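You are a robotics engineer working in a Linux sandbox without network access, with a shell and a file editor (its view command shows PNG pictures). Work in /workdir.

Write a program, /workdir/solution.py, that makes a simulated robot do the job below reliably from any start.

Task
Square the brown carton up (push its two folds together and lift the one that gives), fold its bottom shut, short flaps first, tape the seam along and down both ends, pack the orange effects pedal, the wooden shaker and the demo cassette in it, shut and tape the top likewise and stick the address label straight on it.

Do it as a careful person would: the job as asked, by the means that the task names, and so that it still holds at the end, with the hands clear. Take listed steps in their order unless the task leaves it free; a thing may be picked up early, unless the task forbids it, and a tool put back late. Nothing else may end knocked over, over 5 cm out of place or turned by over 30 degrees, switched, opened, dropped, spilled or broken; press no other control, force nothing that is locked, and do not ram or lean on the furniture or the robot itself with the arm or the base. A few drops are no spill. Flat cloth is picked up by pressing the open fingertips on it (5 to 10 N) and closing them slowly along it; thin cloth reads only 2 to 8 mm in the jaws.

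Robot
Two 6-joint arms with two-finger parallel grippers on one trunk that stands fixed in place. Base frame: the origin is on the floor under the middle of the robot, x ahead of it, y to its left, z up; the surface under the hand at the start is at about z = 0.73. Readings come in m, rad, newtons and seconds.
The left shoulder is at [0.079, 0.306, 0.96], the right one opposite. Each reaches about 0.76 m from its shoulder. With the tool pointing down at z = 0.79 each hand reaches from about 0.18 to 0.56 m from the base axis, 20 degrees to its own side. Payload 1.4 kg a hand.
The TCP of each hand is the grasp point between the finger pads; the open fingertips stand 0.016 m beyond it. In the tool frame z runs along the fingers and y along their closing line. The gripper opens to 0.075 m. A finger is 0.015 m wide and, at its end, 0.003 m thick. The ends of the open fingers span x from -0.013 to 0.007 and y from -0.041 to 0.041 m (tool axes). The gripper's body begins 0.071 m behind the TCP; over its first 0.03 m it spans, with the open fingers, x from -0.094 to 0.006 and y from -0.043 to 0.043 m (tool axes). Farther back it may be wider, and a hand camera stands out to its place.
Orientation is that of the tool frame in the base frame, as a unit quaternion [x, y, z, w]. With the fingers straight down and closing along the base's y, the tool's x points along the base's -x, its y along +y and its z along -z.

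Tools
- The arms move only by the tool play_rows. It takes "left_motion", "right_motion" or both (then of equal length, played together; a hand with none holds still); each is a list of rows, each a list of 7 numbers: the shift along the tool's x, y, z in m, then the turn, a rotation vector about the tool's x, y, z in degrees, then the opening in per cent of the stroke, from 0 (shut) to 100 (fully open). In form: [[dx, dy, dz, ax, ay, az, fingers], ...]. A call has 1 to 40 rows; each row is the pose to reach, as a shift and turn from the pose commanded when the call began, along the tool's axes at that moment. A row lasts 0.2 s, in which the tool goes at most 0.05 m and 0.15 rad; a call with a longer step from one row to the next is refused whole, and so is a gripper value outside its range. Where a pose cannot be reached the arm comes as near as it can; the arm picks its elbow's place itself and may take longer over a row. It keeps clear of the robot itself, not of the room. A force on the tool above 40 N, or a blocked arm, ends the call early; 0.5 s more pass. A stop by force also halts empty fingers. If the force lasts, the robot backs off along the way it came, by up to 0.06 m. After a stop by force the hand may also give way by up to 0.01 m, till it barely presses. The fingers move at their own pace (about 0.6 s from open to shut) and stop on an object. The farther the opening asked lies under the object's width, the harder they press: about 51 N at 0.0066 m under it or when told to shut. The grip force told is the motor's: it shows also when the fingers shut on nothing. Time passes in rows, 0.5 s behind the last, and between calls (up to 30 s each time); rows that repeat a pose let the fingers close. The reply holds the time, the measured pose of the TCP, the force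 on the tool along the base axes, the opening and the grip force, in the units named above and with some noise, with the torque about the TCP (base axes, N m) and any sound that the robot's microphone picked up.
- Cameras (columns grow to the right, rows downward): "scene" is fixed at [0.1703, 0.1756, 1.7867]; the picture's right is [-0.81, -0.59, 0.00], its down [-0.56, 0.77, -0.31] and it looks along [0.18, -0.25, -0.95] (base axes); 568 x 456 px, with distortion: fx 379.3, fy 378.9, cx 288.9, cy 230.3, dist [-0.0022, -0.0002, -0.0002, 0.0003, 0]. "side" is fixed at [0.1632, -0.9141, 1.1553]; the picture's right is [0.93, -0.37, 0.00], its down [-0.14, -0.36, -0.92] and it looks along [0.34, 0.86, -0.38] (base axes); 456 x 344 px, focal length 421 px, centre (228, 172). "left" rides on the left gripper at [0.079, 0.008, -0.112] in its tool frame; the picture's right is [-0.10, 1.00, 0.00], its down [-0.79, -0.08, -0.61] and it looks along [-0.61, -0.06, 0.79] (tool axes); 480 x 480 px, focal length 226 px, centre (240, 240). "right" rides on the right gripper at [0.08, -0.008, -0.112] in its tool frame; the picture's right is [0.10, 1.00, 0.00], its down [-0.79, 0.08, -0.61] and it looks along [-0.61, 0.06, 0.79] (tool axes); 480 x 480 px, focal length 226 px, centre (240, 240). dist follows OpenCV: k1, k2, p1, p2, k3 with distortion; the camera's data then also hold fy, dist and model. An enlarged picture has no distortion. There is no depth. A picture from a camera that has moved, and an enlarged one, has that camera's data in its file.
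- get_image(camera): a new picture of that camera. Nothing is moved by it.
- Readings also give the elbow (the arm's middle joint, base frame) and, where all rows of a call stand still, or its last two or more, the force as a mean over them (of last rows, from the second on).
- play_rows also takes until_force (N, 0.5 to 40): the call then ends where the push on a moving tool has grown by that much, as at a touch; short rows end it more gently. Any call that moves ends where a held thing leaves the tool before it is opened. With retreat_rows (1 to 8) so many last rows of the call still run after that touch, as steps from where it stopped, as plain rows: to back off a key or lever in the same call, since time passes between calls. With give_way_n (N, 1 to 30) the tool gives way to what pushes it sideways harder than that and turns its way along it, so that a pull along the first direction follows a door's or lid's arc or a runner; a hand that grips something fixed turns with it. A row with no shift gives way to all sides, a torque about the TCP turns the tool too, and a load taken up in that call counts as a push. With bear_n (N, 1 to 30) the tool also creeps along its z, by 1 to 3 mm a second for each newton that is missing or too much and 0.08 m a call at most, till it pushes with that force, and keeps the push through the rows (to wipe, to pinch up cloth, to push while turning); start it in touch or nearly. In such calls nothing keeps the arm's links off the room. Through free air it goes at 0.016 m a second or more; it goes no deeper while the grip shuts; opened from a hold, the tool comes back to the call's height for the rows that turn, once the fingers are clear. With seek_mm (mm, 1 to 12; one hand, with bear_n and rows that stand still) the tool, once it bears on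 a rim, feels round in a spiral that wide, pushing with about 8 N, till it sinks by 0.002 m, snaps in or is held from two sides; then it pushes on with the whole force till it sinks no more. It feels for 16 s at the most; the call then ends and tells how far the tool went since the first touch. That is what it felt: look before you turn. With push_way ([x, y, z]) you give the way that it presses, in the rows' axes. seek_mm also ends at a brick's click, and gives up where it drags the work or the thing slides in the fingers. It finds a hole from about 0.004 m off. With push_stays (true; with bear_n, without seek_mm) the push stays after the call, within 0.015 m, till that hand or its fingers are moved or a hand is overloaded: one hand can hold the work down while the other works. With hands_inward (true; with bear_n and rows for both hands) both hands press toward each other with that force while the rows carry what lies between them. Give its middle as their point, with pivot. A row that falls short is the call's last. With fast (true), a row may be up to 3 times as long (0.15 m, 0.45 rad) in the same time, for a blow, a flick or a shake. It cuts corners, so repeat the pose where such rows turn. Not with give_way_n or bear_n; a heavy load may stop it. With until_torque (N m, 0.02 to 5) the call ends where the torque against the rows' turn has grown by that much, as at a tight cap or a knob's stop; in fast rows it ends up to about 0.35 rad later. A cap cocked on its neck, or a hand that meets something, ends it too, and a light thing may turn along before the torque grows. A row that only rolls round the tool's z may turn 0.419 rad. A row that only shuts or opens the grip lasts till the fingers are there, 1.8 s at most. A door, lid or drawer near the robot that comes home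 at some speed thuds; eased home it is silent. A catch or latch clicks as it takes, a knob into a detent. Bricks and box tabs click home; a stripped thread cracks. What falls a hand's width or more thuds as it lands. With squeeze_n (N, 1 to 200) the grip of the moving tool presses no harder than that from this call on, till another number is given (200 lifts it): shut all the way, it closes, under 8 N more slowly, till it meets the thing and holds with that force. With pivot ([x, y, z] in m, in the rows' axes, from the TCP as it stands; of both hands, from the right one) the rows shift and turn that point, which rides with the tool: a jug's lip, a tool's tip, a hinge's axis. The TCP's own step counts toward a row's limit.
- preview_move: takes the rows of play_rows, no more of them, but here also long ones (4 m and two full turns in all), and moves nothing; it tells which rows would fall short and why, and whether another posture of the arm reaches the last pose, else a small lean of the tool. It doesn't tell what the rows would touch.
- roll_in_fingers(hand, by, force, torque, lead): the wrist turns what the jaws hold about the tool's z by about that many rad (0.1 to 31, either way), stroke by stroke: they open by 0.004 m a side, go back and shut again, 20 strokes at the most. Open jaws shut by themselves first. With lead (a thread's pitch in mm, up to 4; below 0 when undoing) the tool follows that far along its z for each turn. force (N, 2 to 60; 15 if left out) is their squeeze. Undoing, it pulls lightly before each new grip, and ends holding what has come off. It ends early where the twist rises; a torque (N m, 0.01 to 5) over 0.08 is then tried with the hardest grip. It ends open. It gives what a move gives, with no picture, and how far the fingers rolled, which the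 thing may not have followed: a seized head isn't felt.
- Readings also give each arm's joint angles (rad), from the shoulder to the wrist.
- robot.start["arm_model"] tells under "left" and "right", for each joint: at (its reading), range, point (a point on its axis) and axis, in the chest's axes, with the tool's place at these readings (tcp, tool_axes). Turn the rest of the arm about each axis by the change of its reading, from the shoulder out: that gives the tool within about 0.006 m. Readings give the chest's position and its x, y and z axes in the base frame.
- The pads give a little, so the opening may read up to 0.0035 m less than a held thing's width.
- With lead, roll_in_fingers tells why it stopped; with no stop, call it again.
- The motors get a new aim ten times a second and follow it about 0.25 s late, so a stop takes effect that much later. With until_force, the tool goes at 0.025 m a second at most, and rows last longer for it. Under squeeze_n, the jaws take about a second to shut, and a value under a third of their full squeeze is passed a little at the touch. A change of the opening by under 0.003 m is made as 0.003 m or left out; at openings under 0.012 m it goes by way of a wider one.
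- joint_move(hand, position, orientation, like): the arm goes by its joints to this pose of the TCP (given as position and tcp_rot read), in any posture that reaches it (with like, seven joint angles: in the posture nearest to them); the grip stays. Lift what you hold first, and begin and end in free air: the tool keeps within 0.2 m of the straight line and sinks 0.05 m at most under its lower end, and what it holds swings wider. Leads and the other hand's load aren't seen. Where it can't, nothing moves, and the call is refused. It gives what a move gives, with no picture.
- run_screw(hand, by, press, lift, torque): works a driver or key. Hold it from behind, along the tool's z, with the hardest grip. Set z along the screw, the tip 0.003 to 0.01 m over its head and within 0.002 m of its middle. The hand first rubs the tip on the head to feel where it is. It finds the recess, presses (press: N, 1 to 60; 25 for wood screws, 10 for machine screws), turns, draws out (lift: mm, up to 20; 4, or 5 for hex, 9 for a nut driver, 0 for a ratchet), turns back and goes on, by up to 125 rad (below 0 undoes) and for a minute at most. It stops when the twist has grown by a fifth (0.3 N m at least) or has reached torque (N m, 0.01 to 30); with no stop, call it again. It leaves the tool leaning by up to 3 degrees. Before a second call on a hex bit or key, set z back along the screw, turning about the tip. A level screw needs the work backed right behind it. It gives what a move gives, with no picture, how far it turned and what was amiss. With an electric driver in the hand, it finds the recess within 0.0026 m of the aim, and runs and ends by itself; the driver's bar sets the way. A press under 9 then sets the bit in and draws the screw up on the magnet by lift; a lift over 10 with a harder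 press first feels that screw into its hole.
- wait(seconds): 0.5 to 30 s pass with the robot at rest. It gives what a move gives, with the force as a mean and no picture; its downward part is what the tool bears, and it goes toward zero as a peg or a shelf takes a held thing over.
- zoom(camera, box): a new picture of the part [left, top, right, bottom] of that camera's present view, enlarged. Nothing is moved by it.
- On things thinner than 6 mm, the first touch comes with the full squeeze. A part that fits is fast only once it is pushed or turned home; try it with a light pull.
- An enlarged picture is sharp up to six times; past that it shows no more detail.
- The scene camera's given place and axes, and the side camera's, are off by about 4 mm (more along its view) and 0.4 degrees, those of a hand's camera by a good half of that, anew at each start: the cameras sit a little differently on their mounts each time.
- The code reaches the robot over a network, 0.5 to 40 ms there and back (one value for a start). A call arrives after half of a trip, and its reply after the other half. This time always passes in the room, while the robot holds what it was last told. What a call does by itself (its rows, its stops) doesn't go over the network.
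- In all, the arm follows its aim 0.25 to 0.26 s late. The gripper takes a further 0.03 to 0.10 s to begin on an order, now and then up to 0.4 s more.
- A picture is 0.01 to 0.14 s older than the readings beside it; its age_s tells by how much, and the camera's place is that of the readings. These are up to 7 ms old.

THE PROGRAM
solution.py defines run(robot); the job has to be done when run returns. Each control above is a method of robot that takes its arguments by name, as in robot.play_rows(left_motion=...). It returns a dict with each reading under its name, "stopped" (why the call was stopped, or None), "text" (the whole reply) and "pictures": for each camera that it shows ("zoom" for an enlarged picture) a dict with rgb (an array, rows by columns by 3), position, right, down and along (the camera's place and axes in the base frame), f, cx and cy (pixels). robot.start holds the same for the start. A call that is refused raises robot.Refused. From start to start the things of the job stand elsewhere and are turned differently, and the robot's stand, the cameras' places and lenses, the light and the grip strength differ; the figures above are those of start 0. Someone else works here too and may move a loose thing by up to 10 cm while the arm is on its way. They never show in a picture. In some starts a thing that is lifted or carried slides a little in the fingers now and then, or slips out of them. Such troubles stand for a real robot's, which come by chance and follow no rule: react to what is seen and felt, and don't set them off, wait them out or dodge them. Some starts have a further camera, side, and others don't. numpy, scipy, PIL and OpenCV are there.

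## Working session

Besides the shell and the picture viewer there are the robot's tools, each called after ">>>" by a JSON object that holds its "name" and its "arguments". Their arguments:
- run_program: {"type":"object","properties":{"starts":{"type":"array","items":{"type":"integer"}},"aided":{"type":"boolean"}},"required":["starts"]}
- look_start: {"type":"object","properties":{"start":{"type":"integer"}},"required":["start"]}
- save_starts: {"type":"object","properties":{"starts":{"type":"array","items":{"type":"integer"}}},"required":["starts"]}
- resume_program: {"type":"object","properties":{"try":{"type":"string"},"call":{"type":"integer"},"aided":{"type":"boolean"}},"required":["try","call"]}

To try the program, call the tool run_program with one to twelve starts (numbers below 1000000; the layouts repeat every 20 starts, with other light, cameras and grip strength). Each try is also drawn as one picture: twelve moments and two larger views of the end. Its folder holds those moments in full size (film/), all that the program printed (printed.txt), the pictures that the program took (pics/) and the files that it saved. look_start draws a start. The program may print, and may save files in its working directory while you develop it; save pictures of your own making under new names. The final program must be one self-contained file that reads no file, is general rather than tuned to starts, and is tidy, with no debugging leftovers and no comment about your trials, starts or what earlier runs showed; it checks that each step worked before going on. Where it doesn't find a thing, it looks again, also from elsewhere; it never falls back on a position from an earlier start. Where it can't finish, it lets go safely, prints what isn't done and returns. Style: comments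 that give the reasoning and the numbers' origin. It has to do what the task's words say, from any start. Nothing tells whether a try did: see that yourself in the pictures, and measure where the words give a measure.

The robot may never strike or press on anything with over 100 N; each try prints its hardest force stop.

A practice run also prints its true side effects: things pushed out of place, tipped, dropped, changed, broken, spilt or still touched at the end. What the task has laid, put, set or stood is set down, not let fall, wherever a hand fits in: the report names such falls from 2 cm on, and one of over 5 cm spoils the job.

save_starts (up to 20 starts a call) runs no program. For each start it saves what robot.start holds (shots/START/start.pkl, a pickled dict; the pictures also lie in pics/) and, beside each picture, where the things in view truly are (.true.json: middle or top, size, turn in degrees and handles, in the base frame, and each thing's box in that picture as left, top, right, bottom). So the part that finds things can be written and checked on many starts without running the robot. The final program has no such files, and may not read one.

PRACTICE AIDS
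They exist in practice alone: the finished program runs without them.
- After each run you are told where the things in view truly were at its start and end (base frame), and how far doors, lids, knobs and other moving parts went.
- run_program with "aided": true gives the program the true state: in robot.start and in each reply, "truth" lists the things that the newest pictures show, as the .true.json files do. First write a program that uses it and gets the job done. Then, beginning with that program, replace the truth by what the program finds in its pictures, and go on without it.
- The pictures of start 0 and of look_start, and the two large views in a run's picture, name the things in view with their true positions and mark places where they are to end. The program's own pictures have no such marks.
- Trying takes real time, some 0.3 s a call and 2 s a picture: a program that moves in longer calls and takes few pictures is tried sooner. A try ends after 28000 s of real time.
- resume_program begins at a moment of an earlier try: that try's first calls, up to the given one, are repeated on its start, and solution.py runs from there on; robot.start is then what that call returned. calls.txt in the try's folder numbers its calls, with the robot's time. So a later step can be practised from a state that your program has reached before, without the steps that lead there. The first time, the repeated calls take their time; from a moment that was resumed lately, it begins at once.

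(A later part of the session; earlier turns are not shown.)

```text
truly, at the start (base frame, m): brown carton middle [0.387, -0.152, 0.732], turned -118.0 degrees; orange effects pedal middle [0.282, 0.041, 0.749], turned -116.0 degrees; brown carton inside top [0.347, -0.131, 0.808], turned -118.0 degrees; wooden shaker middle [0.301, 0.171, 0.748], turned 129.0 degrees; demo cassette middle [0.56, -0.266, 0.765], turned -91.0 degrees; address label middle [0.473, 0.094, 0.805], turned -119.0 degrees; brown carton back bottom flap middle [0.238, -0.243, 0.741], turned to 0.0 degrees (shut 90.0, open 0.0); brown carton back wall middle [0.317, -0.284, 0.741], turned to 178.0 degrees (shut 90.0, open 0.0); brown carton front bottom flap middle [0.308, -0.11, 0.732], turned to 0.0 degrees (shut 90.0, open 0.0); brown carton left bottom flap middle [0.325, -0.085, 0.738], turned to 0.0 degrees (shut 90.0, open 0.0); brown carton left wall middle [0.401, -0.125, 0.738], turned to 2.0 degrees (shut 90.0, open 0.0); brown carton back top flap middle [0.396, -0.326, 0.741], turned to 0.0 degrees (shut 90.0, open 0.0); label feeder middle [0.496, 0.081, 0.767], turned -119.0 degrees; brown carton front top flap middle [0.465, -0.193, 0.732], turned to 0.0 degrees (shut 90.0, open 0.0); brown carton left top flap middle [0.476, -0.164, 0.738], turned to 0.0 degrees (shut 90.0, open 0.0); woofer ring middle [0.315, 0.295, 0.735], turned -90.0 degrees
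truly, at the end (base frame, m): brown carton middle [0.492, -0.16, 0.782], turned -56.0 degrees; orange effects pedal middle [0.437, -0.249, 0.757], turned 126.0 degrees; brown carton inside top [0.428, -0.203, 0.738], turned -56.0 degrees; wooden shaker middle [0.404, -0.19, 0.754], turned 125.0 degrees; demo cassette middle [0.429, -0.211, 0.768], turned -146.0 degrees; address label middle [0.402, -0.215, 0.835], turned -145.0 degrees; woofer ring middle [0.315, 0.295, 0.735], turned -90.0 degrees; woofer middle [0.315, 0.415, 0.759], turned -90.0 degrees; grey baffle middle [0.49, 0.288, 0.741], turned 0.0 degrees; plywood frame middle [0.49, 0.435, 0.742], turned 0.0 degrees; label feeder middle [0.496, 0.081, 0.767], turned -119.0 degrees; brown carton back top flap middle [0.397, -0.227, 0.833], turned to 90.1 degrees (shut 90.0, open 0.0); brown carton back wall middle [0.366, -0.248, 0.782], turned to 91.2 degrees (shut 90.0, open 0.0); brown carton right top flap middle [0.467, -0.261, 0.829], turned to 89.9 degrees (shut 90.0, open 0.0); red tape gun middle [0.433, -0.481, 0.759], turned 19.0 degrees; brown carton left top flap middle [0.391, -0.147, 0.826], turned to 94.2 degrees (shut 90.0, open 0.0)
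truly, parts that move: brown carton back bottom flap turns from 90 (shut) to 0 (open) degrees: 0 at the start, -3.2 to 90.3 on the way, 90 at the end; brown carton back wall turns from 90 (shut) to 0 (open) degrees: 178 at the start, 45 to 178 on the way, 91.2 at the end; brown carton front bottom flap turns from 90 (shut) to 0 (open) degrees: 0 at the start, -1.4 to 90.5 on the way, 90 at the end; brown carton left bottom flap turns from 90 (shut) to 0 (open) degrees: 0 at the start, 0 to 168.5 on the way, 89.7 at the end; brown carton left wall turns from 90 (shut) to 0 (open) degrees: 2 at the start, 2 to 135 on the way, 88.8 at the end; brown carton back top flap turns from 90 (shut) to 0 (open) degrees: 0 at the start, -2.7 to 90.3 on the way, 90.1 at the end; brown carton front top flap turns from 90 (shut) to 0 (open) degrees: 0 at the start, -0.8 to 90.3 on the way, 90.2 at the end; brown carton left top flap turns from 90 (shut) to 0 (open) degrees: 0 at the start, -0.4 to 169.1 on the way, 94.2 at the end
The carton is packed, taped and labelled.

start 107: the program ran to its end; ended at 1113 s after 607 calls; force stops 0; side effects: none; picture: runs/117_start107/film.png
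truly, at the start (base frame, m): brown carton middle [0.393, -0.221, 0.732], turned -76.0 degrees; orange effects pedal middle [0.253, -0.033, 0.749], turned -16.0 degrees; brown carton inside top [0.35, -0.232, 0.808], turned -76.0 degrees; wooden shaker middle [0.369, 0.05, 0.748], turned 47.0 degrees; demo cassette middle [0.588, -0.193, 0.765], turned -73.0 degrees; address label middle [0.493, 0.063, 0.805], turned -69.0 degrees; brown carton back bottom flap middle [0.344, -0.388, 0.741], turned to 0.0 degrees (shut 90.0, open 0.0); brown carton back wall middle [0.43, -0.366, 0.741], turned to 178.0 degrees (shut 90.0, open 0.0); brown carton front bottom flap middle [0.307, -0.243, 0.732], turned to 0.0 degrees (shut 90.0, open 0.0); brown carton right bottom flap middle [0.355, -0.416, 0.734], turned to -0.0 degrees (shut 90.0, open 0.0); brown carton left bottom flap middle [0.303, -0.213, 0.738], turned to 0.0 degrees (shut 90.0, open 0.0); brown carton left wall middle [0.385, -0.192, 0.738], turned to 2.0 degrees (shut 90.0, open 0.0); brown carton back top flap middle [0.516, -0.344, 0.741], turned to 0.0 degrees (shut 90.0, open 0.0); brown carton front top flap middle [0.479, -0.199, 0.732], turned to 0.0 degrees (shut 90.0, open 0.0); brown carton left top flap middle [0.467, -0.171, 0.738], turned to 0.0 degrees (shut 90.0, open 0.0); label feeder middle [0.517, 0.072, 0.767], turned -69.0 degrees
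truly, at the end (base frame, m): brown carton middle [0.473, -0.209, 0.782], turned -63.0 degrees; orange effects pedal middle [0.414, -0.295, 0.757], turned -61.0 degrees; brown carton inside top [0.405, -0.244, 0.738], turned -63.0 degrees; wooden shaker middle [0.387, -0.234, 0.754], turned -61.0 degrees; demo cassette middle [0.408, -0.261, 0.768], turned -152.0 degrees; address label middle [0.379, -0.262, 0.835], turned -152.0 degrees; woofer middle [0.315, 0.365, 0.759], turned -90.0 degrees; woofer ring middle [0.315, 0.245, 0.735], turned -90.0 degrees; plywood frame middle [0.49, 0.385, 0.742], turned 0.0 degrees; grey baffle middle [0.49, 0.238, 0.741], turned 0.0 degrees; label feeder middle [0.517, 0.072, 0.767], turned -69.0 degrees; red tape gun middle [0.425, -0.552, 0.759], turned -5.0 degrees; speaker back panel middle [0.47, 0.565, 0.788], turned -90.0 degrees; brown carton back top flap middle [0.373, -0.266, 0.833], turned to 90.1 degrees (shut 90.0, open 0.0); brown carton right top flap middle [0.436, -0.308, 0.829], turned to 89.9 degrees (shut 90.0, open 0.0); brown carton back wall middle [0.339, -0.284, 0.782], turned to 92.1 degrees (shut 90.0, open 0.0)
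truly, parts that move: brown carton back bottom flap turns from 90 (shut) to 0 (open) degrees: 0 at the start, -5.2 to 90.3 on the way, 90 at the end; brown carton back wall turns from 90 (shut) to 0 (open) degrees: 178 at the start, 46.4 to 178 on the way, 92.1 at the end; brown carton front bottom flap turns from 90 (shut) to 0 (open) degrees: 0 at the start, -0.1 to 90.4 on the way, 90 at the end; brown carton right bottom flap turns from 90 (shut) to 0 (open) degrees: -0 at the start, -0 to 133.7 on the way, 89.7 at the end; brown carton left bottom flap turns from 90 (shut) to 0 (open) degrees: 0 at the start, 0 to 168.5 on the way, 89.7 at the end; brown carton left wall turns from 90 (shut) to 0 (open) degrees: 2 at the start, 2 to 133.6 on the way, 87.9 at the end; brown carton back top flap turns from 90 (shut) to 0 (open) degrees: 0 at the start, -3.7 to 90.4 on the way, 90.1 at the end; brown carton front top flap turns from 90 (shut) to 0 (open) degrees: 0 at the start, -1.6 to 90.3 on the way, 90.2 at the end
The carton is packed, taped and labelled.

start 108: the program ran to its end; ended at 1222 s after 675 calls; force stops 0; side effects: none; picture: runs/117_start108/film.png
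truly, at the start (base frame, m): brown carton middle [0.375, -0.085, 0.732], turned -90.0 degrees; orange effects pedal middle [0.306, 0.097, 0.749], turned -114.0 degrees; brown carton inside top [0.33, -0.085, 0.808], turned -90.0 degrees; wooden shaker middle [0.576, -0.005, 0.748], turned 108.0 degrees; demo cassette middle [0.565, -0.16, 0.765], turned -88.0 degrees; address label middle [0.5, 0.155, 0.805], turned -90.0 degrees; brown carton front bottom flap middle [0.286, -0.085, 0.732], turned to 0.0 degrees (shut 90.0, open 0.0); brown carton left bottom flap middle [0.29, -0.055, 0.738], turned to 0.0 degrees (shut 90.0, open 0.0); brown carton back bottom flap middle [0.286, -0.235, 0.741], turned to 0.0 degrees (shut 90.0, open 0.0); brown carton left wall middle [0.375, -0.055, 0.738], turned to 2.0 degrees (shut 90.0, open 0.0); brown carton back wall middle [0.375, -0.235, 0.741], turned to 178.0 degrees (shut 90.0, open 0.0); label feeder middle [0.526, 0.155, 0.767], turned -90.0 degrees; brown carton left top flap middle [0.46, -0.055, 0.738], turned to 0.0 degrees (shut 90.0, open 0.0); woofer ring middle [0.315, 0.345, 0.735], turned -90.0 degrees; brown carton front top flap middle [0.464, -0.085, 0.732], turned to 0.0 degrees (shut 90.0, open 0.0); brown carton back top flap middle [0.464, -0.235, 0.741], turned to 0.0 degrees (shut 90.0, open 0.0)
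truly, at the end (base frame, m): brown carton middle [0.503, -0.158, 0.782], turned -55.0 degrees; orange effects pedal middle [0.453, -0.25, 0.757], turned 128.0 degrees; brown carton inside top [0.441, -0.202, 0.738], turned -55.0 degrees; wooden shaker middle [0.419, -0.193, 0.754], turned 126.0 degrees; demo cassette middle [0.441, -0.215, 0.768], turned -145.0 degrees; address label middle [0.42, -0.217, 0.835], turned -145.0 degrees; grey baffle middle [0.49, 0.338, 0.741], turned 0.0 degrees; label feeder middle [0.526, 0.155, 0.767], turned -90.0 degrees; plywood frame middle [0.49, 0.485, 0.742], turned 0.0 degrees; red tape gun middle [0.423, -0.471, 0.759], turned 9.0 degrees; brown carton back wall middle [0.379, -0.248, 0.782], turned to 90.8 degrees (shut 90.0, open 0.0); brown carton back top flap middle [0.41, -0.226, 0.833], turned to 90.1 degrees (shut 90.0, open 0.0); brown carton right top flap middle [0.48, -0.26, 0.829], turned to 89.9 degrees (shut 90.0, open 0.0); brown carton right wall middle [0.502, -0.291, 0.782], turned to 89.2 degrees (shut 90.0, open 0.0); brown carton back bottom flap middle [0.41, -0.226, 0.732], turned to 90.0 degrees (shut 90.0, open 0.0); brown carton left top flap middle [0.402, -0.146, 0.827], turned to 93.0 degrees (shut 90.0, open 0.0)
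truly, parts that move: brown carton front bottom flap turns from 90 (shut) to 0 (open) degrees: 0 at the start, 0 to 90.4 on the way, 90 at the end; brown carton left bottom flap turns from 90 (shut) to 0 (open) degrees: 0 at the start, 0 to 169.3 on the way, 89.7 at the end; brown carton back bottom flap turns from 90 (shut) to 0 (open) degrees: 0 at the start, -4.6 to 90.3 on the way, 90 at the end; brown carton left wall turns from 90 (shut) to 0 (open) degrees: 2 at the start, 2 to 135 on the way, 89.2 at the end; brown carton back wall turns from 90 (shut) to 0 (open) degrees: 178 at the start, 45 to 178 on the way, 90.8 at the end; brown carton left top flap turns from 90 (shut) to 0 (open) degrees: 0 at the start, 0 to 166.6 on the way, 93 at the end; brown carton front top flap turns from 90 (shut) to 0 (open) degrees: 0 at the start, -0.6 to 90.3 on the way, 90.2 at the end; brown carton back top flap turns from 90 (shut) to 0 (open) degrees: 0 at the start, -2.4 to 90.4 on the way, 90.1 at the end
The carton is packed, taped and labelled.

start 109: the program ran to its end; ended at 1414 s after 816 calls; force stops 0; side effects: pk tape was dropped, not set down; demo cassette was let fall 19 cm into its place; picture: runs/117_start109/film.png
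truly, at the start (base frame, m): brown carton middle [0.375, -0.185, 0.732], turned -90.0 degrees; orange effects pedal middle [0.564, -0.095, 0.749], turned -102.0 degrees; brown carton inside top [0.33, -0.185, 0.808], turned -90.0 degrees; wooden shaker middle [0.364, 0.108, 0.748], turned -13.0 degrees; demo cassette middle [0.565, -0.26, 0.765], turned -88.0 degrees; address label middle [0.5, 0.055, 0.805], turned -90.0 degrees; woofer middle [0.315, 0.365, 0.759], turned -90.0 degrees; brass thumb nut middle [0.295, 0.463, 0.737], turned -90.0 degrees; brown carton back bottom flap middle [0.286, -0.335, 0.741], turned to 0.0 degrees (shut 90.0, open 0.0); brass thumb nut middle [0.35, 0.463, 0.737], turned -90.0 degrees; brown carton front bottom flap middle [0.286, -0.185, 0.732], turned to 0.0 degrees (shut 90.0, open 0.0); brown carton left bottom flap middle [0.29, -0.155, 0.738], turned to 0.0 degrees (shut 90.0, open 0.0); brown carton back wall middle [0.375, -0.335, 0.741], turned to 178.0 degrees (shut 90.0, open 0.0); brown carton right bottom flap middle [0.29, -0.365, 0.734], turned to -0.0 degrees (shut 90.0, open 0.0); brown carton left wall middle [0.375, -0.155, 0.738], turned to 2.0 degrees (shut 90.0, open 0.0); brown carton right wall middle [0.375, -0.365, 0.734], turned to 2.0 degrees (shut 90.0, open 0.0)
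truly, at the end (base frame, m): brown carton middle [0.503, -0.164, 0.782], turned -59.0 degrees; orange effects pedal middle [0.45, -0.245, 0.757], turned 120.0 degrees; brown carton inside top [0.438, -0.204, 0.738], turned -59.0 degrees; wooden shaker middle [0.42, -0.192, 0.754], turned -58.0 degrees; demo cassette middle [0.213, -0.194, 0.738], turned -100.0 degrees; address label middle [0.415, -0.215, 0.835], turned -149.0 degrees; brown carton back top flap middle [0.406, -0.226, 0.833], turned to 90.0 degrees (shut 90.0, open 0.0); brown carton right top flap middle [0.474, -0.264, 0.829], turned to 89.9 degrees (shut 90.0, open 0.0); woofer middle [0.315, 0.365, 0.759], turned -90.0 degrees; woofer ring middle [0.315, 0.245, 0.735], turned -90.0 degrees; brown carton back wall middle [0.373, -0.246, 0.782], turned to 90.9 degrees (shut 90.0, open 0.0); brown carton right wall middle [0.494, -0.296, 0.782], turned to 89.1 degrees (shut 90.0, open 0.0); plywood frame middle [0.49, 0.385, 0.742], turned 0.0 degrees; grey baffle middle [0.49, 0.238, 0.741], turned 0.0 degrees; red tape gun middle [0.414, -0.565, 0.759], turned 8.0 degrees; brown carton front top flap middle [0.471, -0.184, 0.833], turned to 90.2 degrees (shut 90.0, open 0.0)
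truly, parts that move: brown carton back bottom flap turns from 90 (shut) to 0 (open) degrees: 0 at the start, -5.2 to 90.3 on the way, 90 at the end; brown carton front bottom flap turns from 90 (shut) to 0 (open) degrees: 0 at the start, -0.7 to 90.4 on the way, 90 at the end; brown carton left bottom flap turns from 90 (shut) to 0 (open) degrees: 0 at the start, -1.1 to 168.5 on the way, 89.7 at the end; brown carton back wall turns from 90 (shut) to 0 (open) degrees: 178 at the start, 45 to 178 on the way, 90.9 at the end; brown carton right bottom flap turns from 90 (shut) to 0 (open) degrees: -0 at the start, -0 to 133.8 on the way, 89.7 at the end; brown carton left wall turns from 90 (shut) to 0 (open) degrees: 2 at the start, 2 to 135 on the way, 89.1 at the end; brown carton right wall turns from 90 (shut) to 0 (open) degrees: 2 at the start, 2 to 135 on the way, 89.1 at the end; brown carton back top flap turns from 90 (shut) to 0 (open) degrees: 0 at the start, -3.8 to 90.3 on the way, 90 at the end
The carton is packed, taped and labelled.

start 110: the program ran to its end; ended at 1200 s after 666 calls; force stops 1, the hardest at 40 N; side effects: none; picture: runs/117_start110/film.png
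truly, at the start (base frame, m): brown carton middle [0.398, -0.132, 0.732], turned -78.0 degrees; orange effects pedal middle [0.405, 0.043, 0.749], turned -101.0 degrees; brown carton inside top [0.355, -0.141, 0.808], turned -78.0 degrees; wooden shaker middle [0.478, 0.159, 0.748], turned 162.0 degrees; demo cassette middle [0.706, -0.099, 0.765], turned -105.0 degrees; address label middle [0.63, 0.071, 0.805], turned -78.0 degrees; brown carton left bottom flap middle [0.309, -0.119, 0.738], turned to 0.0 degrees (shut 90.0, open 0.0); brown carton front bottom flap middle [0.311, -0.15, 0.732], turned to 0.0 degrees (shut 90.0, open 0.0); brown carton left wall middle [0.392, -0.102, 0.738], turned to 2.0 degrees (shut 90.0, open 0.0); brown carton back bottom flap middle [0.342, -0.296, 0.741], turned to 0.0 degrees (shut 90.0, open 0.0); woofer middle [0.415, 0.415, 0.759], turned -90.0 degrees; brown carton back wall middle [0.429, -0.278, 0.741], turned to 178.0 degrees (shut 90.0, open 0.0); brass thumb nut middle [0.395, 0.513, 0.737], turned -90.0 degrees; brown carton left top flap middle [0.475, -0.085, 0.738], turned to 0.0 degrees (shut 90.0, open 0.0); brown carton right bottom flap middle [0.352, -0.325, 0.734], turned to -0.0 degrees (shut 90.0, open 0.0); brown carton front top flap middle [0.485, -0.113, 0.732], turned to 0.0 degrees (shut 90.0, open 0.0)
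truly, at the end (base frame, m): brown carton middle [0.506, -0.139, 0.782], turned -52.0 degrees; orange effects pedal middle [0.459, -0.235, 0.757], turned -50.0 degrees; brown carton inside top [0.445, -0.186, 0.738], turned -52.0 degrees; wooden shaker middle [0.424, -0.178, 0.754], turned 128.0 degrees; demo cassette middle [0.446, -0.202, 0.768], turned 39.0 degrees; address label middle [0.426, -0.206, 0.835], turned -143.0 degrees; woofer ring middle [0.415, 0.295, 0.735], turned -90.0 degrees; woofer middle [0.415, 0.415, 0.759], turned -90.0 degrees; brown carton back top flap middle [0.415, -0.211, 0.833], turned to 90.1 degrees (shut 90.0, open 0.0); brown carton back wall middle [0.385, -0.234, 0.782], turned to 90.5 degrees (shut 90.0, open 0.0); brass thumb nut middle [0.395, 0.513, 0.737], turned -90.0 degrees; grey baffle middle [0.59, 0.288, 0.741], turned 0.0 degrees; brass thumb nut middle [0.45, 0.513, 0.737], turned -90.0 degrees; brown carton right top flap middle [0.487, -0.241, 0.829], turned to 89.9 degrees (shut 90.0, open 0.0); plywood frame middle [0.59, 0.435, 0.742], turned 0.0 degrees; brown carton left top flap middle [0.404, -0.132, 0.827], turned to 93.8 degrees (shut 90.0, open 0.0)
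truly, parts that move: brown carton left bottom flap turns from 90 (shut) to 0 (open) degrees: 0 at the start, 0 to 169 on the way, 89.7 at the end; brown carton front bottom flap turns from 90 (shut) to 0 (open) degrees: 0 at the start, -0.3 to 90.3 on the way, 90 at the end; brown carton left wall turns from 90 (shut) to 0 (open) degrees: 2 at the start, 2 to 135 on the way, 89.5 at the end; brown carton back bottom flap turns from 90 (shut) to 0 (open) degrees: 0 at the start, -5.4 to 90.3 on the way, 90 at the end; brown carton back wall turns from 90 (shut) to 0 (open) degrees: 178 at the start, 45 to 178 on the way, 90.5 at the end; brown carton left top flap turns from 90 (shut) to 0 (open) degrees: 0 at the start, -0.1 to 172 on the way, 93.8 at the end; brown carton right bottom flap turns from 90 (shut) to 0 (open) degrees: -0 at the start, -0 to 132.4 on the way, 89.7 at the end; brown carton front top flap turns from 90 (shut) to 0 (open) degrees: 0 at the start, -1.3 to 90.3 on the way, 90.2 at the end
The carton is packed, taped and labelled.

start 111: the program ran to its end; ended at 1243 s after 662 calls; force stops 0; side effects: none; picture: runs/117_start111/film.png
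truly, at the start (base frame, m): orange effects pedal middle [0.229, 0.046, 0.749], turned 14.0 degrees; brown carton inside top [0.28, -0.159, 0.808], turned -111.0 degrees; wooden shaker middle [0.363, 0.065, 0.748], turned 113.0 degrees; demo cassette middle [0.503, -0.174, 0.765], turned -85.0 degrees; address label middle [0.483, 0.016, 0.805], turned -101.0 degrees; woofer middle [0.265, 0.365, 0.759], turned -90.0 degrees; brass thumb nut middle [0.3, 0.463, 0.737], turned -90.0 degrees; brass thumb nut middle [0.245, 0.463, 0.737], turned -90.0 degrees; brown carton left wall middle [0.333, -0.147, 0.738], turned to 2.0 degrees (shut 90.0, open 0.0); brown carton back wall middle [0.268, -0.315, 0.741], turned to 178.0 degrees (shut 90.0, open 0.0); brown carton front top flap middle [0.405, -0.206, 0.732], turned to 0.0 degrees (shut 90.0, open 0.0); brown carton left top flap middle [0.412, -0.177, 0.738], turned to 0.0 degrees (shut 90.0, open 0.0); brown carton back top flap middle [0.351, -0.346, 0.741], turned to 0.0 degrees (shut 90.0, open 0.0); brown carton front bottom flap middle [0.239, -0.143, 0.732], turned to 0.0 degrees (shut 90.0, open 0.0); plywood frame middle [0.44, 0.385, 0.742], turned 0.0 degrees; brown carton left bottom flap middle [0.253, -0.116, 0.738], turned to 0.0 degrees (shut 90.0, open 0.0)
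truly, at the end (base frame, m): brown carton middle [0.503, -0.159, 0.782], turned -56.0 degrees; orange effects pedal middle [0.449, -0.25, 0.757], turned 125.0 degrees; brown carton inside top [0.44, -0.202, 0.738], turned -56.0 degrees; wooden shaker middle [0.421, -0.191, 0.754], turned 125.0 degrees; demo cassette middle [0.439, -0.214, 0.768], turned -144.0 degrees; address label middle [0.417, -0.217, 0.835], turned -144.0 degrees; woofer middle [0.265, 0.365, 0.759], turned -90.0 degrees; plywood frame middle [0.44, 0.385, 0.742], turned 0.0 degrees; grey baffle middle [0.44, 0.238, 0.741], turned 0.0 degrees; woofer ring middle [0.265, 0.245, 0.735], turned -90.0 degrees; speaker back panel middle [0.42, 0.565, 0.788], turned -90.0 degrees; label feeder middle [0.508, 0.011, 0.767], turned -101.0 degrees; oak parts strip middle [0.275, 0.635, 0.736], turned -90.0 degrees; red tape gun middle [0.411, -0.517, 0.759], turned 19.0 degrees; leaflet middle [0.699, 0.565, 0.863], turned -90.0 degrees
truly, parts that move: brown carton left wall turns from 90 (shut) to 0 (open) degrees: 2 at the start, 2 to 135 on the way, 89 at the end; brown carton back wall turns from 90 (shut) to 0 (open) degrees: 178 at the start, 45 to 178 on the way, 91 at the end; brown carton front top flap turns from 90 (shut) to 0 (open) degrees: 0 at the start, -0.9 to 90.3 on the way, 90.2 at the end; brown carton left top flap turns from 90 (shut) to 0 (open) degrees: 0 at the start, 0 to 167.5 on the way, 93.8 at the end; brown carton back top flap turns from 90 (shut) to 0 (open) degrees: 0 at the start, -3.7 to 90.4 on the way, 90.1 at the end; brown carton front bottom flap turns from 90 (shut) to 0 (open) degrees: 0 at the start, -0.3 to 90.4 on the way, 90 at the end; brown carton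 left bottom flap turns from 90 (shut) to 0 (open) degrees: 0 at the start, 0 to 167.4 on the way, 89.7 at the end; brown carton right wall turns from 90 (shut) to 0 (open) degrees: 2 at the start, 2 to 135 on the way, 89 at the end
The carton is packed, taped and labelled.
```

```bash
cd /workdir && cat src/o_pack.py
```

```text
from n_turn import *


def stowing(frame, along, height, lean):
    """The right hand in or over the open carton, with its camera over the near flap."""
    return frame * by_tip(xyz(along, STOW_TIP[1] + 0.0005 * (STOW_LEAN - lean), height), xyz(0, -sin(lean), -cos(lean)), vec(0, -1, 0))


class Packer(Turner):
    """Packs the three things."""

    def pack(self, thing):
        for _ in range(3):
            self.uncover(thing)
            self.fetch(thing)
            try:
                return self.stow(thing)
            except Slipped:
                if self.fell_in(thing):
                    return
        raise Failed(f"the {thing.name} keeps slipping out of the hand")

    def fell_in(self, thing):
        """After a slip: a thing that was over the open carton, and is nowhere on the bench, lies inside."""
        x, y, _ = self.carton.frame.inv()((self.pose("right") * self.held["right"][1].inv()).p)
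        try:
            self.lost("right")
        except Failed:
            if abs(x) > LONG + 0.03 or abs(y) > SHORT + 0.03:
                raise
            thing.frame = None
        return thing.frame is None

    def uncover(self, thing):
        """Clear the way to a thing that neither hand can get at: of loose things, and then of the carton."""
        ways = [("right", uses(thing), 1.0)] + [(hand, grasps(thing), 0.0) for hand in HANDS]
        others = [other for other in self.loose() if other is not thing]

        def best_way(*but):
            found = [(score, hand, pose) for hand, choices, _ in ways for score, _, pose in self.ways_to_take(hand, thing, choices, *but)]
            return max(found, key=lambda way: way[0], default=(-9, None, None))

        for _ in range(2):
            if best_way()[0] > 0:
                return
            self.find(thing)
        # Only these two can bear a finger on top: the pedal has its switch there, and a standing cassette would fall.
        for _ in range(3 * (thing.name == "shaker" or thing.fallen)):
            if best_way(self.carton, *others)[0] > 0 or not self.draw_near(thing):
                break
        if best_way()[0] > 0:
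            return
        past_carton, ideal = best_way(*others), best_way(self.carton, *others)
        if ideal[1] is None:
            raise Cramped(f"the {thing.name} is out of both hands' reach")
        enough = min(0, ideal[0] - 0.3)
        room = [Cloud("arms", self.taking_room(thing, *(past_carton if past_carton[0] > enough else ideal)[1:]))]
        for other in others:
            if not self.put_aside(other, room + self.zone):
                self.put_aside(other, room)
        if best_way()[0] <= enough:
            self.draw_off(thing, ways)

    def draw_near(self, thing):
        """Press on a thing with the fingertips and slide it toward where it can be taken. False if that can't be done."""
        far, way = grid((0.04, 0.07, 0.1), np.arange(0, 360, 30))
        shifts = far[:, None] * heading(way)
        free = np.all([self.has_room(thing, thing.frame.moved(share * shifts)) for share in (0.3, 0.65, 1)], 0)
        shifts = shifts[free & (self.ground.depth(thing.frame.p + shifts) > 0.04)]
        if not len(shifts):
            return False
        frames = thing.frame.moved(shifts)
        worth = np.minimum(self.handiness(thing, frames, grasps(thing)), 0.6) - 3 * np.linalg.norm(frames.p - vec(0.38, -0.1, BENCH), axis=1)
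        poses, plans = tipped(thing.frame(0, 0, 2 * thing.blocks[0].half[2]), orientations(60, 12, 12)), []
        for hand, k in itertools.product(HANDS, np.argsort(-worth)[:4]):
            stations = [(hand, poses.moved(shift), 0.0, []) for shift in (0.04 * UP, shifts[k])] + [(hand, poses, 0.0, thing.solid())]
            ease = self.rate(stations, self.obstacles(thing)[1:])
            merit = np.where(ease > 0.05 + self.least_ease, comfort(ease) - poses.R[:, 2, 2] + worth[k], -9)
            plans.append((merit.max(), hand, poses[int(merit.argmax())], shifts[k]))
        merit, hand, pose, shift = max(plans, key=lambda plan: plan[0])
        log("draw near", thing.name, hand, round(merit, 2), place_of(thing.frame), np.round(shift, 3), np.round(pose.R[:, 2], 2))  #D
        if merit == -9:
            return False
        self.make_way(hand, Pose.stack([pose, pose.moved(shift)]))
        self.reach(hand, pose.moved(0.04 * UP), 0.0)
        self.settle(hand, pose.moved(0.012 * UP))
        push = 4.0 * (0.35 * unit(shift) - UP)  # N; the pads hold with more than their load, the bench with 0.3 of it
        self.move({hand: [pose, self.pressing(hand, pose, -4.0 * UP)] + [self.pressing(hand, pose.moved(share * shift), push) for share in (0, 0.5, 1)]},
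                  speed=0.04, hold=2)
        self.lift_off(hand)
        thing.frame = thing.frame.moved(shift)
        self.park(hand, self.obstacles(), np.vstack(thing.shape()))
        self.find(thing)
        return True

    def taking_room(self, thing, hand, pose):
        return self.arm_at(hand, Pose.stack([pose, pose * Pose(-0.06 * UP)]), self.opening_for(thing))

    def draw_off(self, thing, ways):
        """Slide the carton off a thing, to where the right hand can still pack it."""
        carton = self.carton
        frames = flat_pose(*grid(np.arange(0.28, 0.5, 0.02), np.arange(-0.46, 0.05, 0.03), np.arange(-110, -35, 10)))
        frames = frames[self.ground.depth(frames(self.footprint().corners()[::2] * 0.8)).min(-1) > 0]
        frames = frames[clearance(placed(carton.blocks[0].balls(0.025), frames), self.obstacles(carton)[1:] + self.trunk) > 0.01]
        stations = [("right", stowing(frames, stowage(thing)[0], height, lean), 0.03, []) for height, lean in ((STOW_TIP[2], STOW_LEAN), (0.26, -30))]
        packable, best = self.rate(stations, self.obstacles(carton, thing)[1:]), np.full(len(frames.p), -9.0)
        for hand, choices, bonus in ways:
            for score, _, pose in self.ways_to_take(hand, thing, choices, carton)[:8]:
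                gap = clearance(placed(self.taking_room(thing, hand, pose), frames.inv()), carton.blocks)
                best = np.maximum(best, np.minimum(score, gap / 0.02 - 0.3) + bonus * (gap > 0.015))
        worth = best + comfort(np.minimum(packable, 0.5)) + self.nearness(carton, frames) - carton.frame.gap(frames)[1] / 2
        order = np.argsort(-worth)[:24]
        log("uncover", np.round(worth[order[0]], 2), np.round(best[order[0]], 2), np.round(packable[order[0]], 2))  #D
        self.zone, self.site = [], []
        self.drag(frames[order], worth[order])

    def stow(self, thing):
        """Lower what the right hand holds into the carton."""
        for _ in range(3):
            way = self.hold_over(thing)
            if self.confirm("right", self.carton):
                break
        try:
            # The cassette has under a centimetre to spare on either side, which a neighbour may have taken up.
            for aside in (0, 0.008, -0.008):
                down = [pose.moved(aside * self.carton.frame.R[:, 0]) for pose in way[4 if aside else 1:]]
                if self.lower(down):
                    break
            else:
                raise Failed(f"the {thing.name} does not go down into the carton")
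        except Failed:
            self.move({"right": [pose for pose in way[::-1] if pose.p[2] > self.pose("right").p[2]]}, speed=0.1)
            raise
        log("release", np.round(1000 * self.carton.frame.inv()(self.tip("right"))), self.force("right"), self.width("right"))  #D
        self.move({"right": [self.width("right") + 0.009]}, hold=3)
        self.let_go("right", None)
        self.glide({"right": down[::-1] + way[:-len(down)][::-1]}, speed=0.1)

    def lower(self, way):
        """Take the right hand down to the carton's floor. False, and up again, if what it holds comes to rest before."""
        for pose in way:
            # The arm's errors are taken out while the thing still hangs free; once it touches, it would drag the carton along.
            error = np.clip(self.cmd["right"].p - self.pose("right").p, -0.012, 0.012)
            stopped = self.move({"right": pose.moved(error)}, speed=0.07, hold=1)
            self.check_hold("right")
            high = self.pose("right").p[2] - pose.p[2]
            log("lower", round(1000 * high), self.force("right"))  #D
            if stopped or high > 0.008 and pose.p[2] < BENCH + 0.11:
                self.glide({"right": pose.moved((max(high, 0) + 0.015) * UP)}, speed=0.07, hold=1)
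                return False
        for _ in range(2):
            high = self.tip("right")[2] - BENCH - STOW_TIP[2]
            if high > 0.001:
                self.move({"right": self.cmd["right"].moved(-min(high, 0.008) * UP)}, speed=0.04, hold=1)
        self.check_hold("right")
        return True

    def hold_over(self, thing):
        """Bring a thing over its place in the carton; returns the tool's way down from there."""
        carton, along = self.carton, stowage(thing)[0]
        # High up the wrist can't hold the tool upright, so it leans away from the robot there.
        leans = np.arange(-5, -41, -5)
        hanging = placed(self.load["right"], stowing(Pose(), 0, 0, leans))
        heights = carton.blocks[0].half[2] * 2 + 0.015 - (hanging[..., 2] - hanging[..., 3]).min(-1)
        ease = self.ease("right", stowing(carton.frame, along, heights, leans), self.obstacles(carton))
        k = int((np.minimum(ease, 0.6) + leans / 200).argmax())
        way = [stowing(carton.frame, along, height, np.interp(height, (0.1, heights[k]), (STOW_LEAN, leans[k])))
               for height in [*np.linspace(heights[k], 0.102, 5), 0.076, STOW_TIP[2] + 0.008]]
        log("stow", thing.name, leans[k], round(heights[k], 3), np.round(ease[k], 2), np.round(self.arm["right"].solve(Pose.stack(way))[1], 2))  #D
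        self.make_way("right", Pose.stack(way))
        self.travel("right", self.bearing_load("right", way[0]), self.obstacles(), speed=0.15)
        self.check_hold("right")
        return way
```

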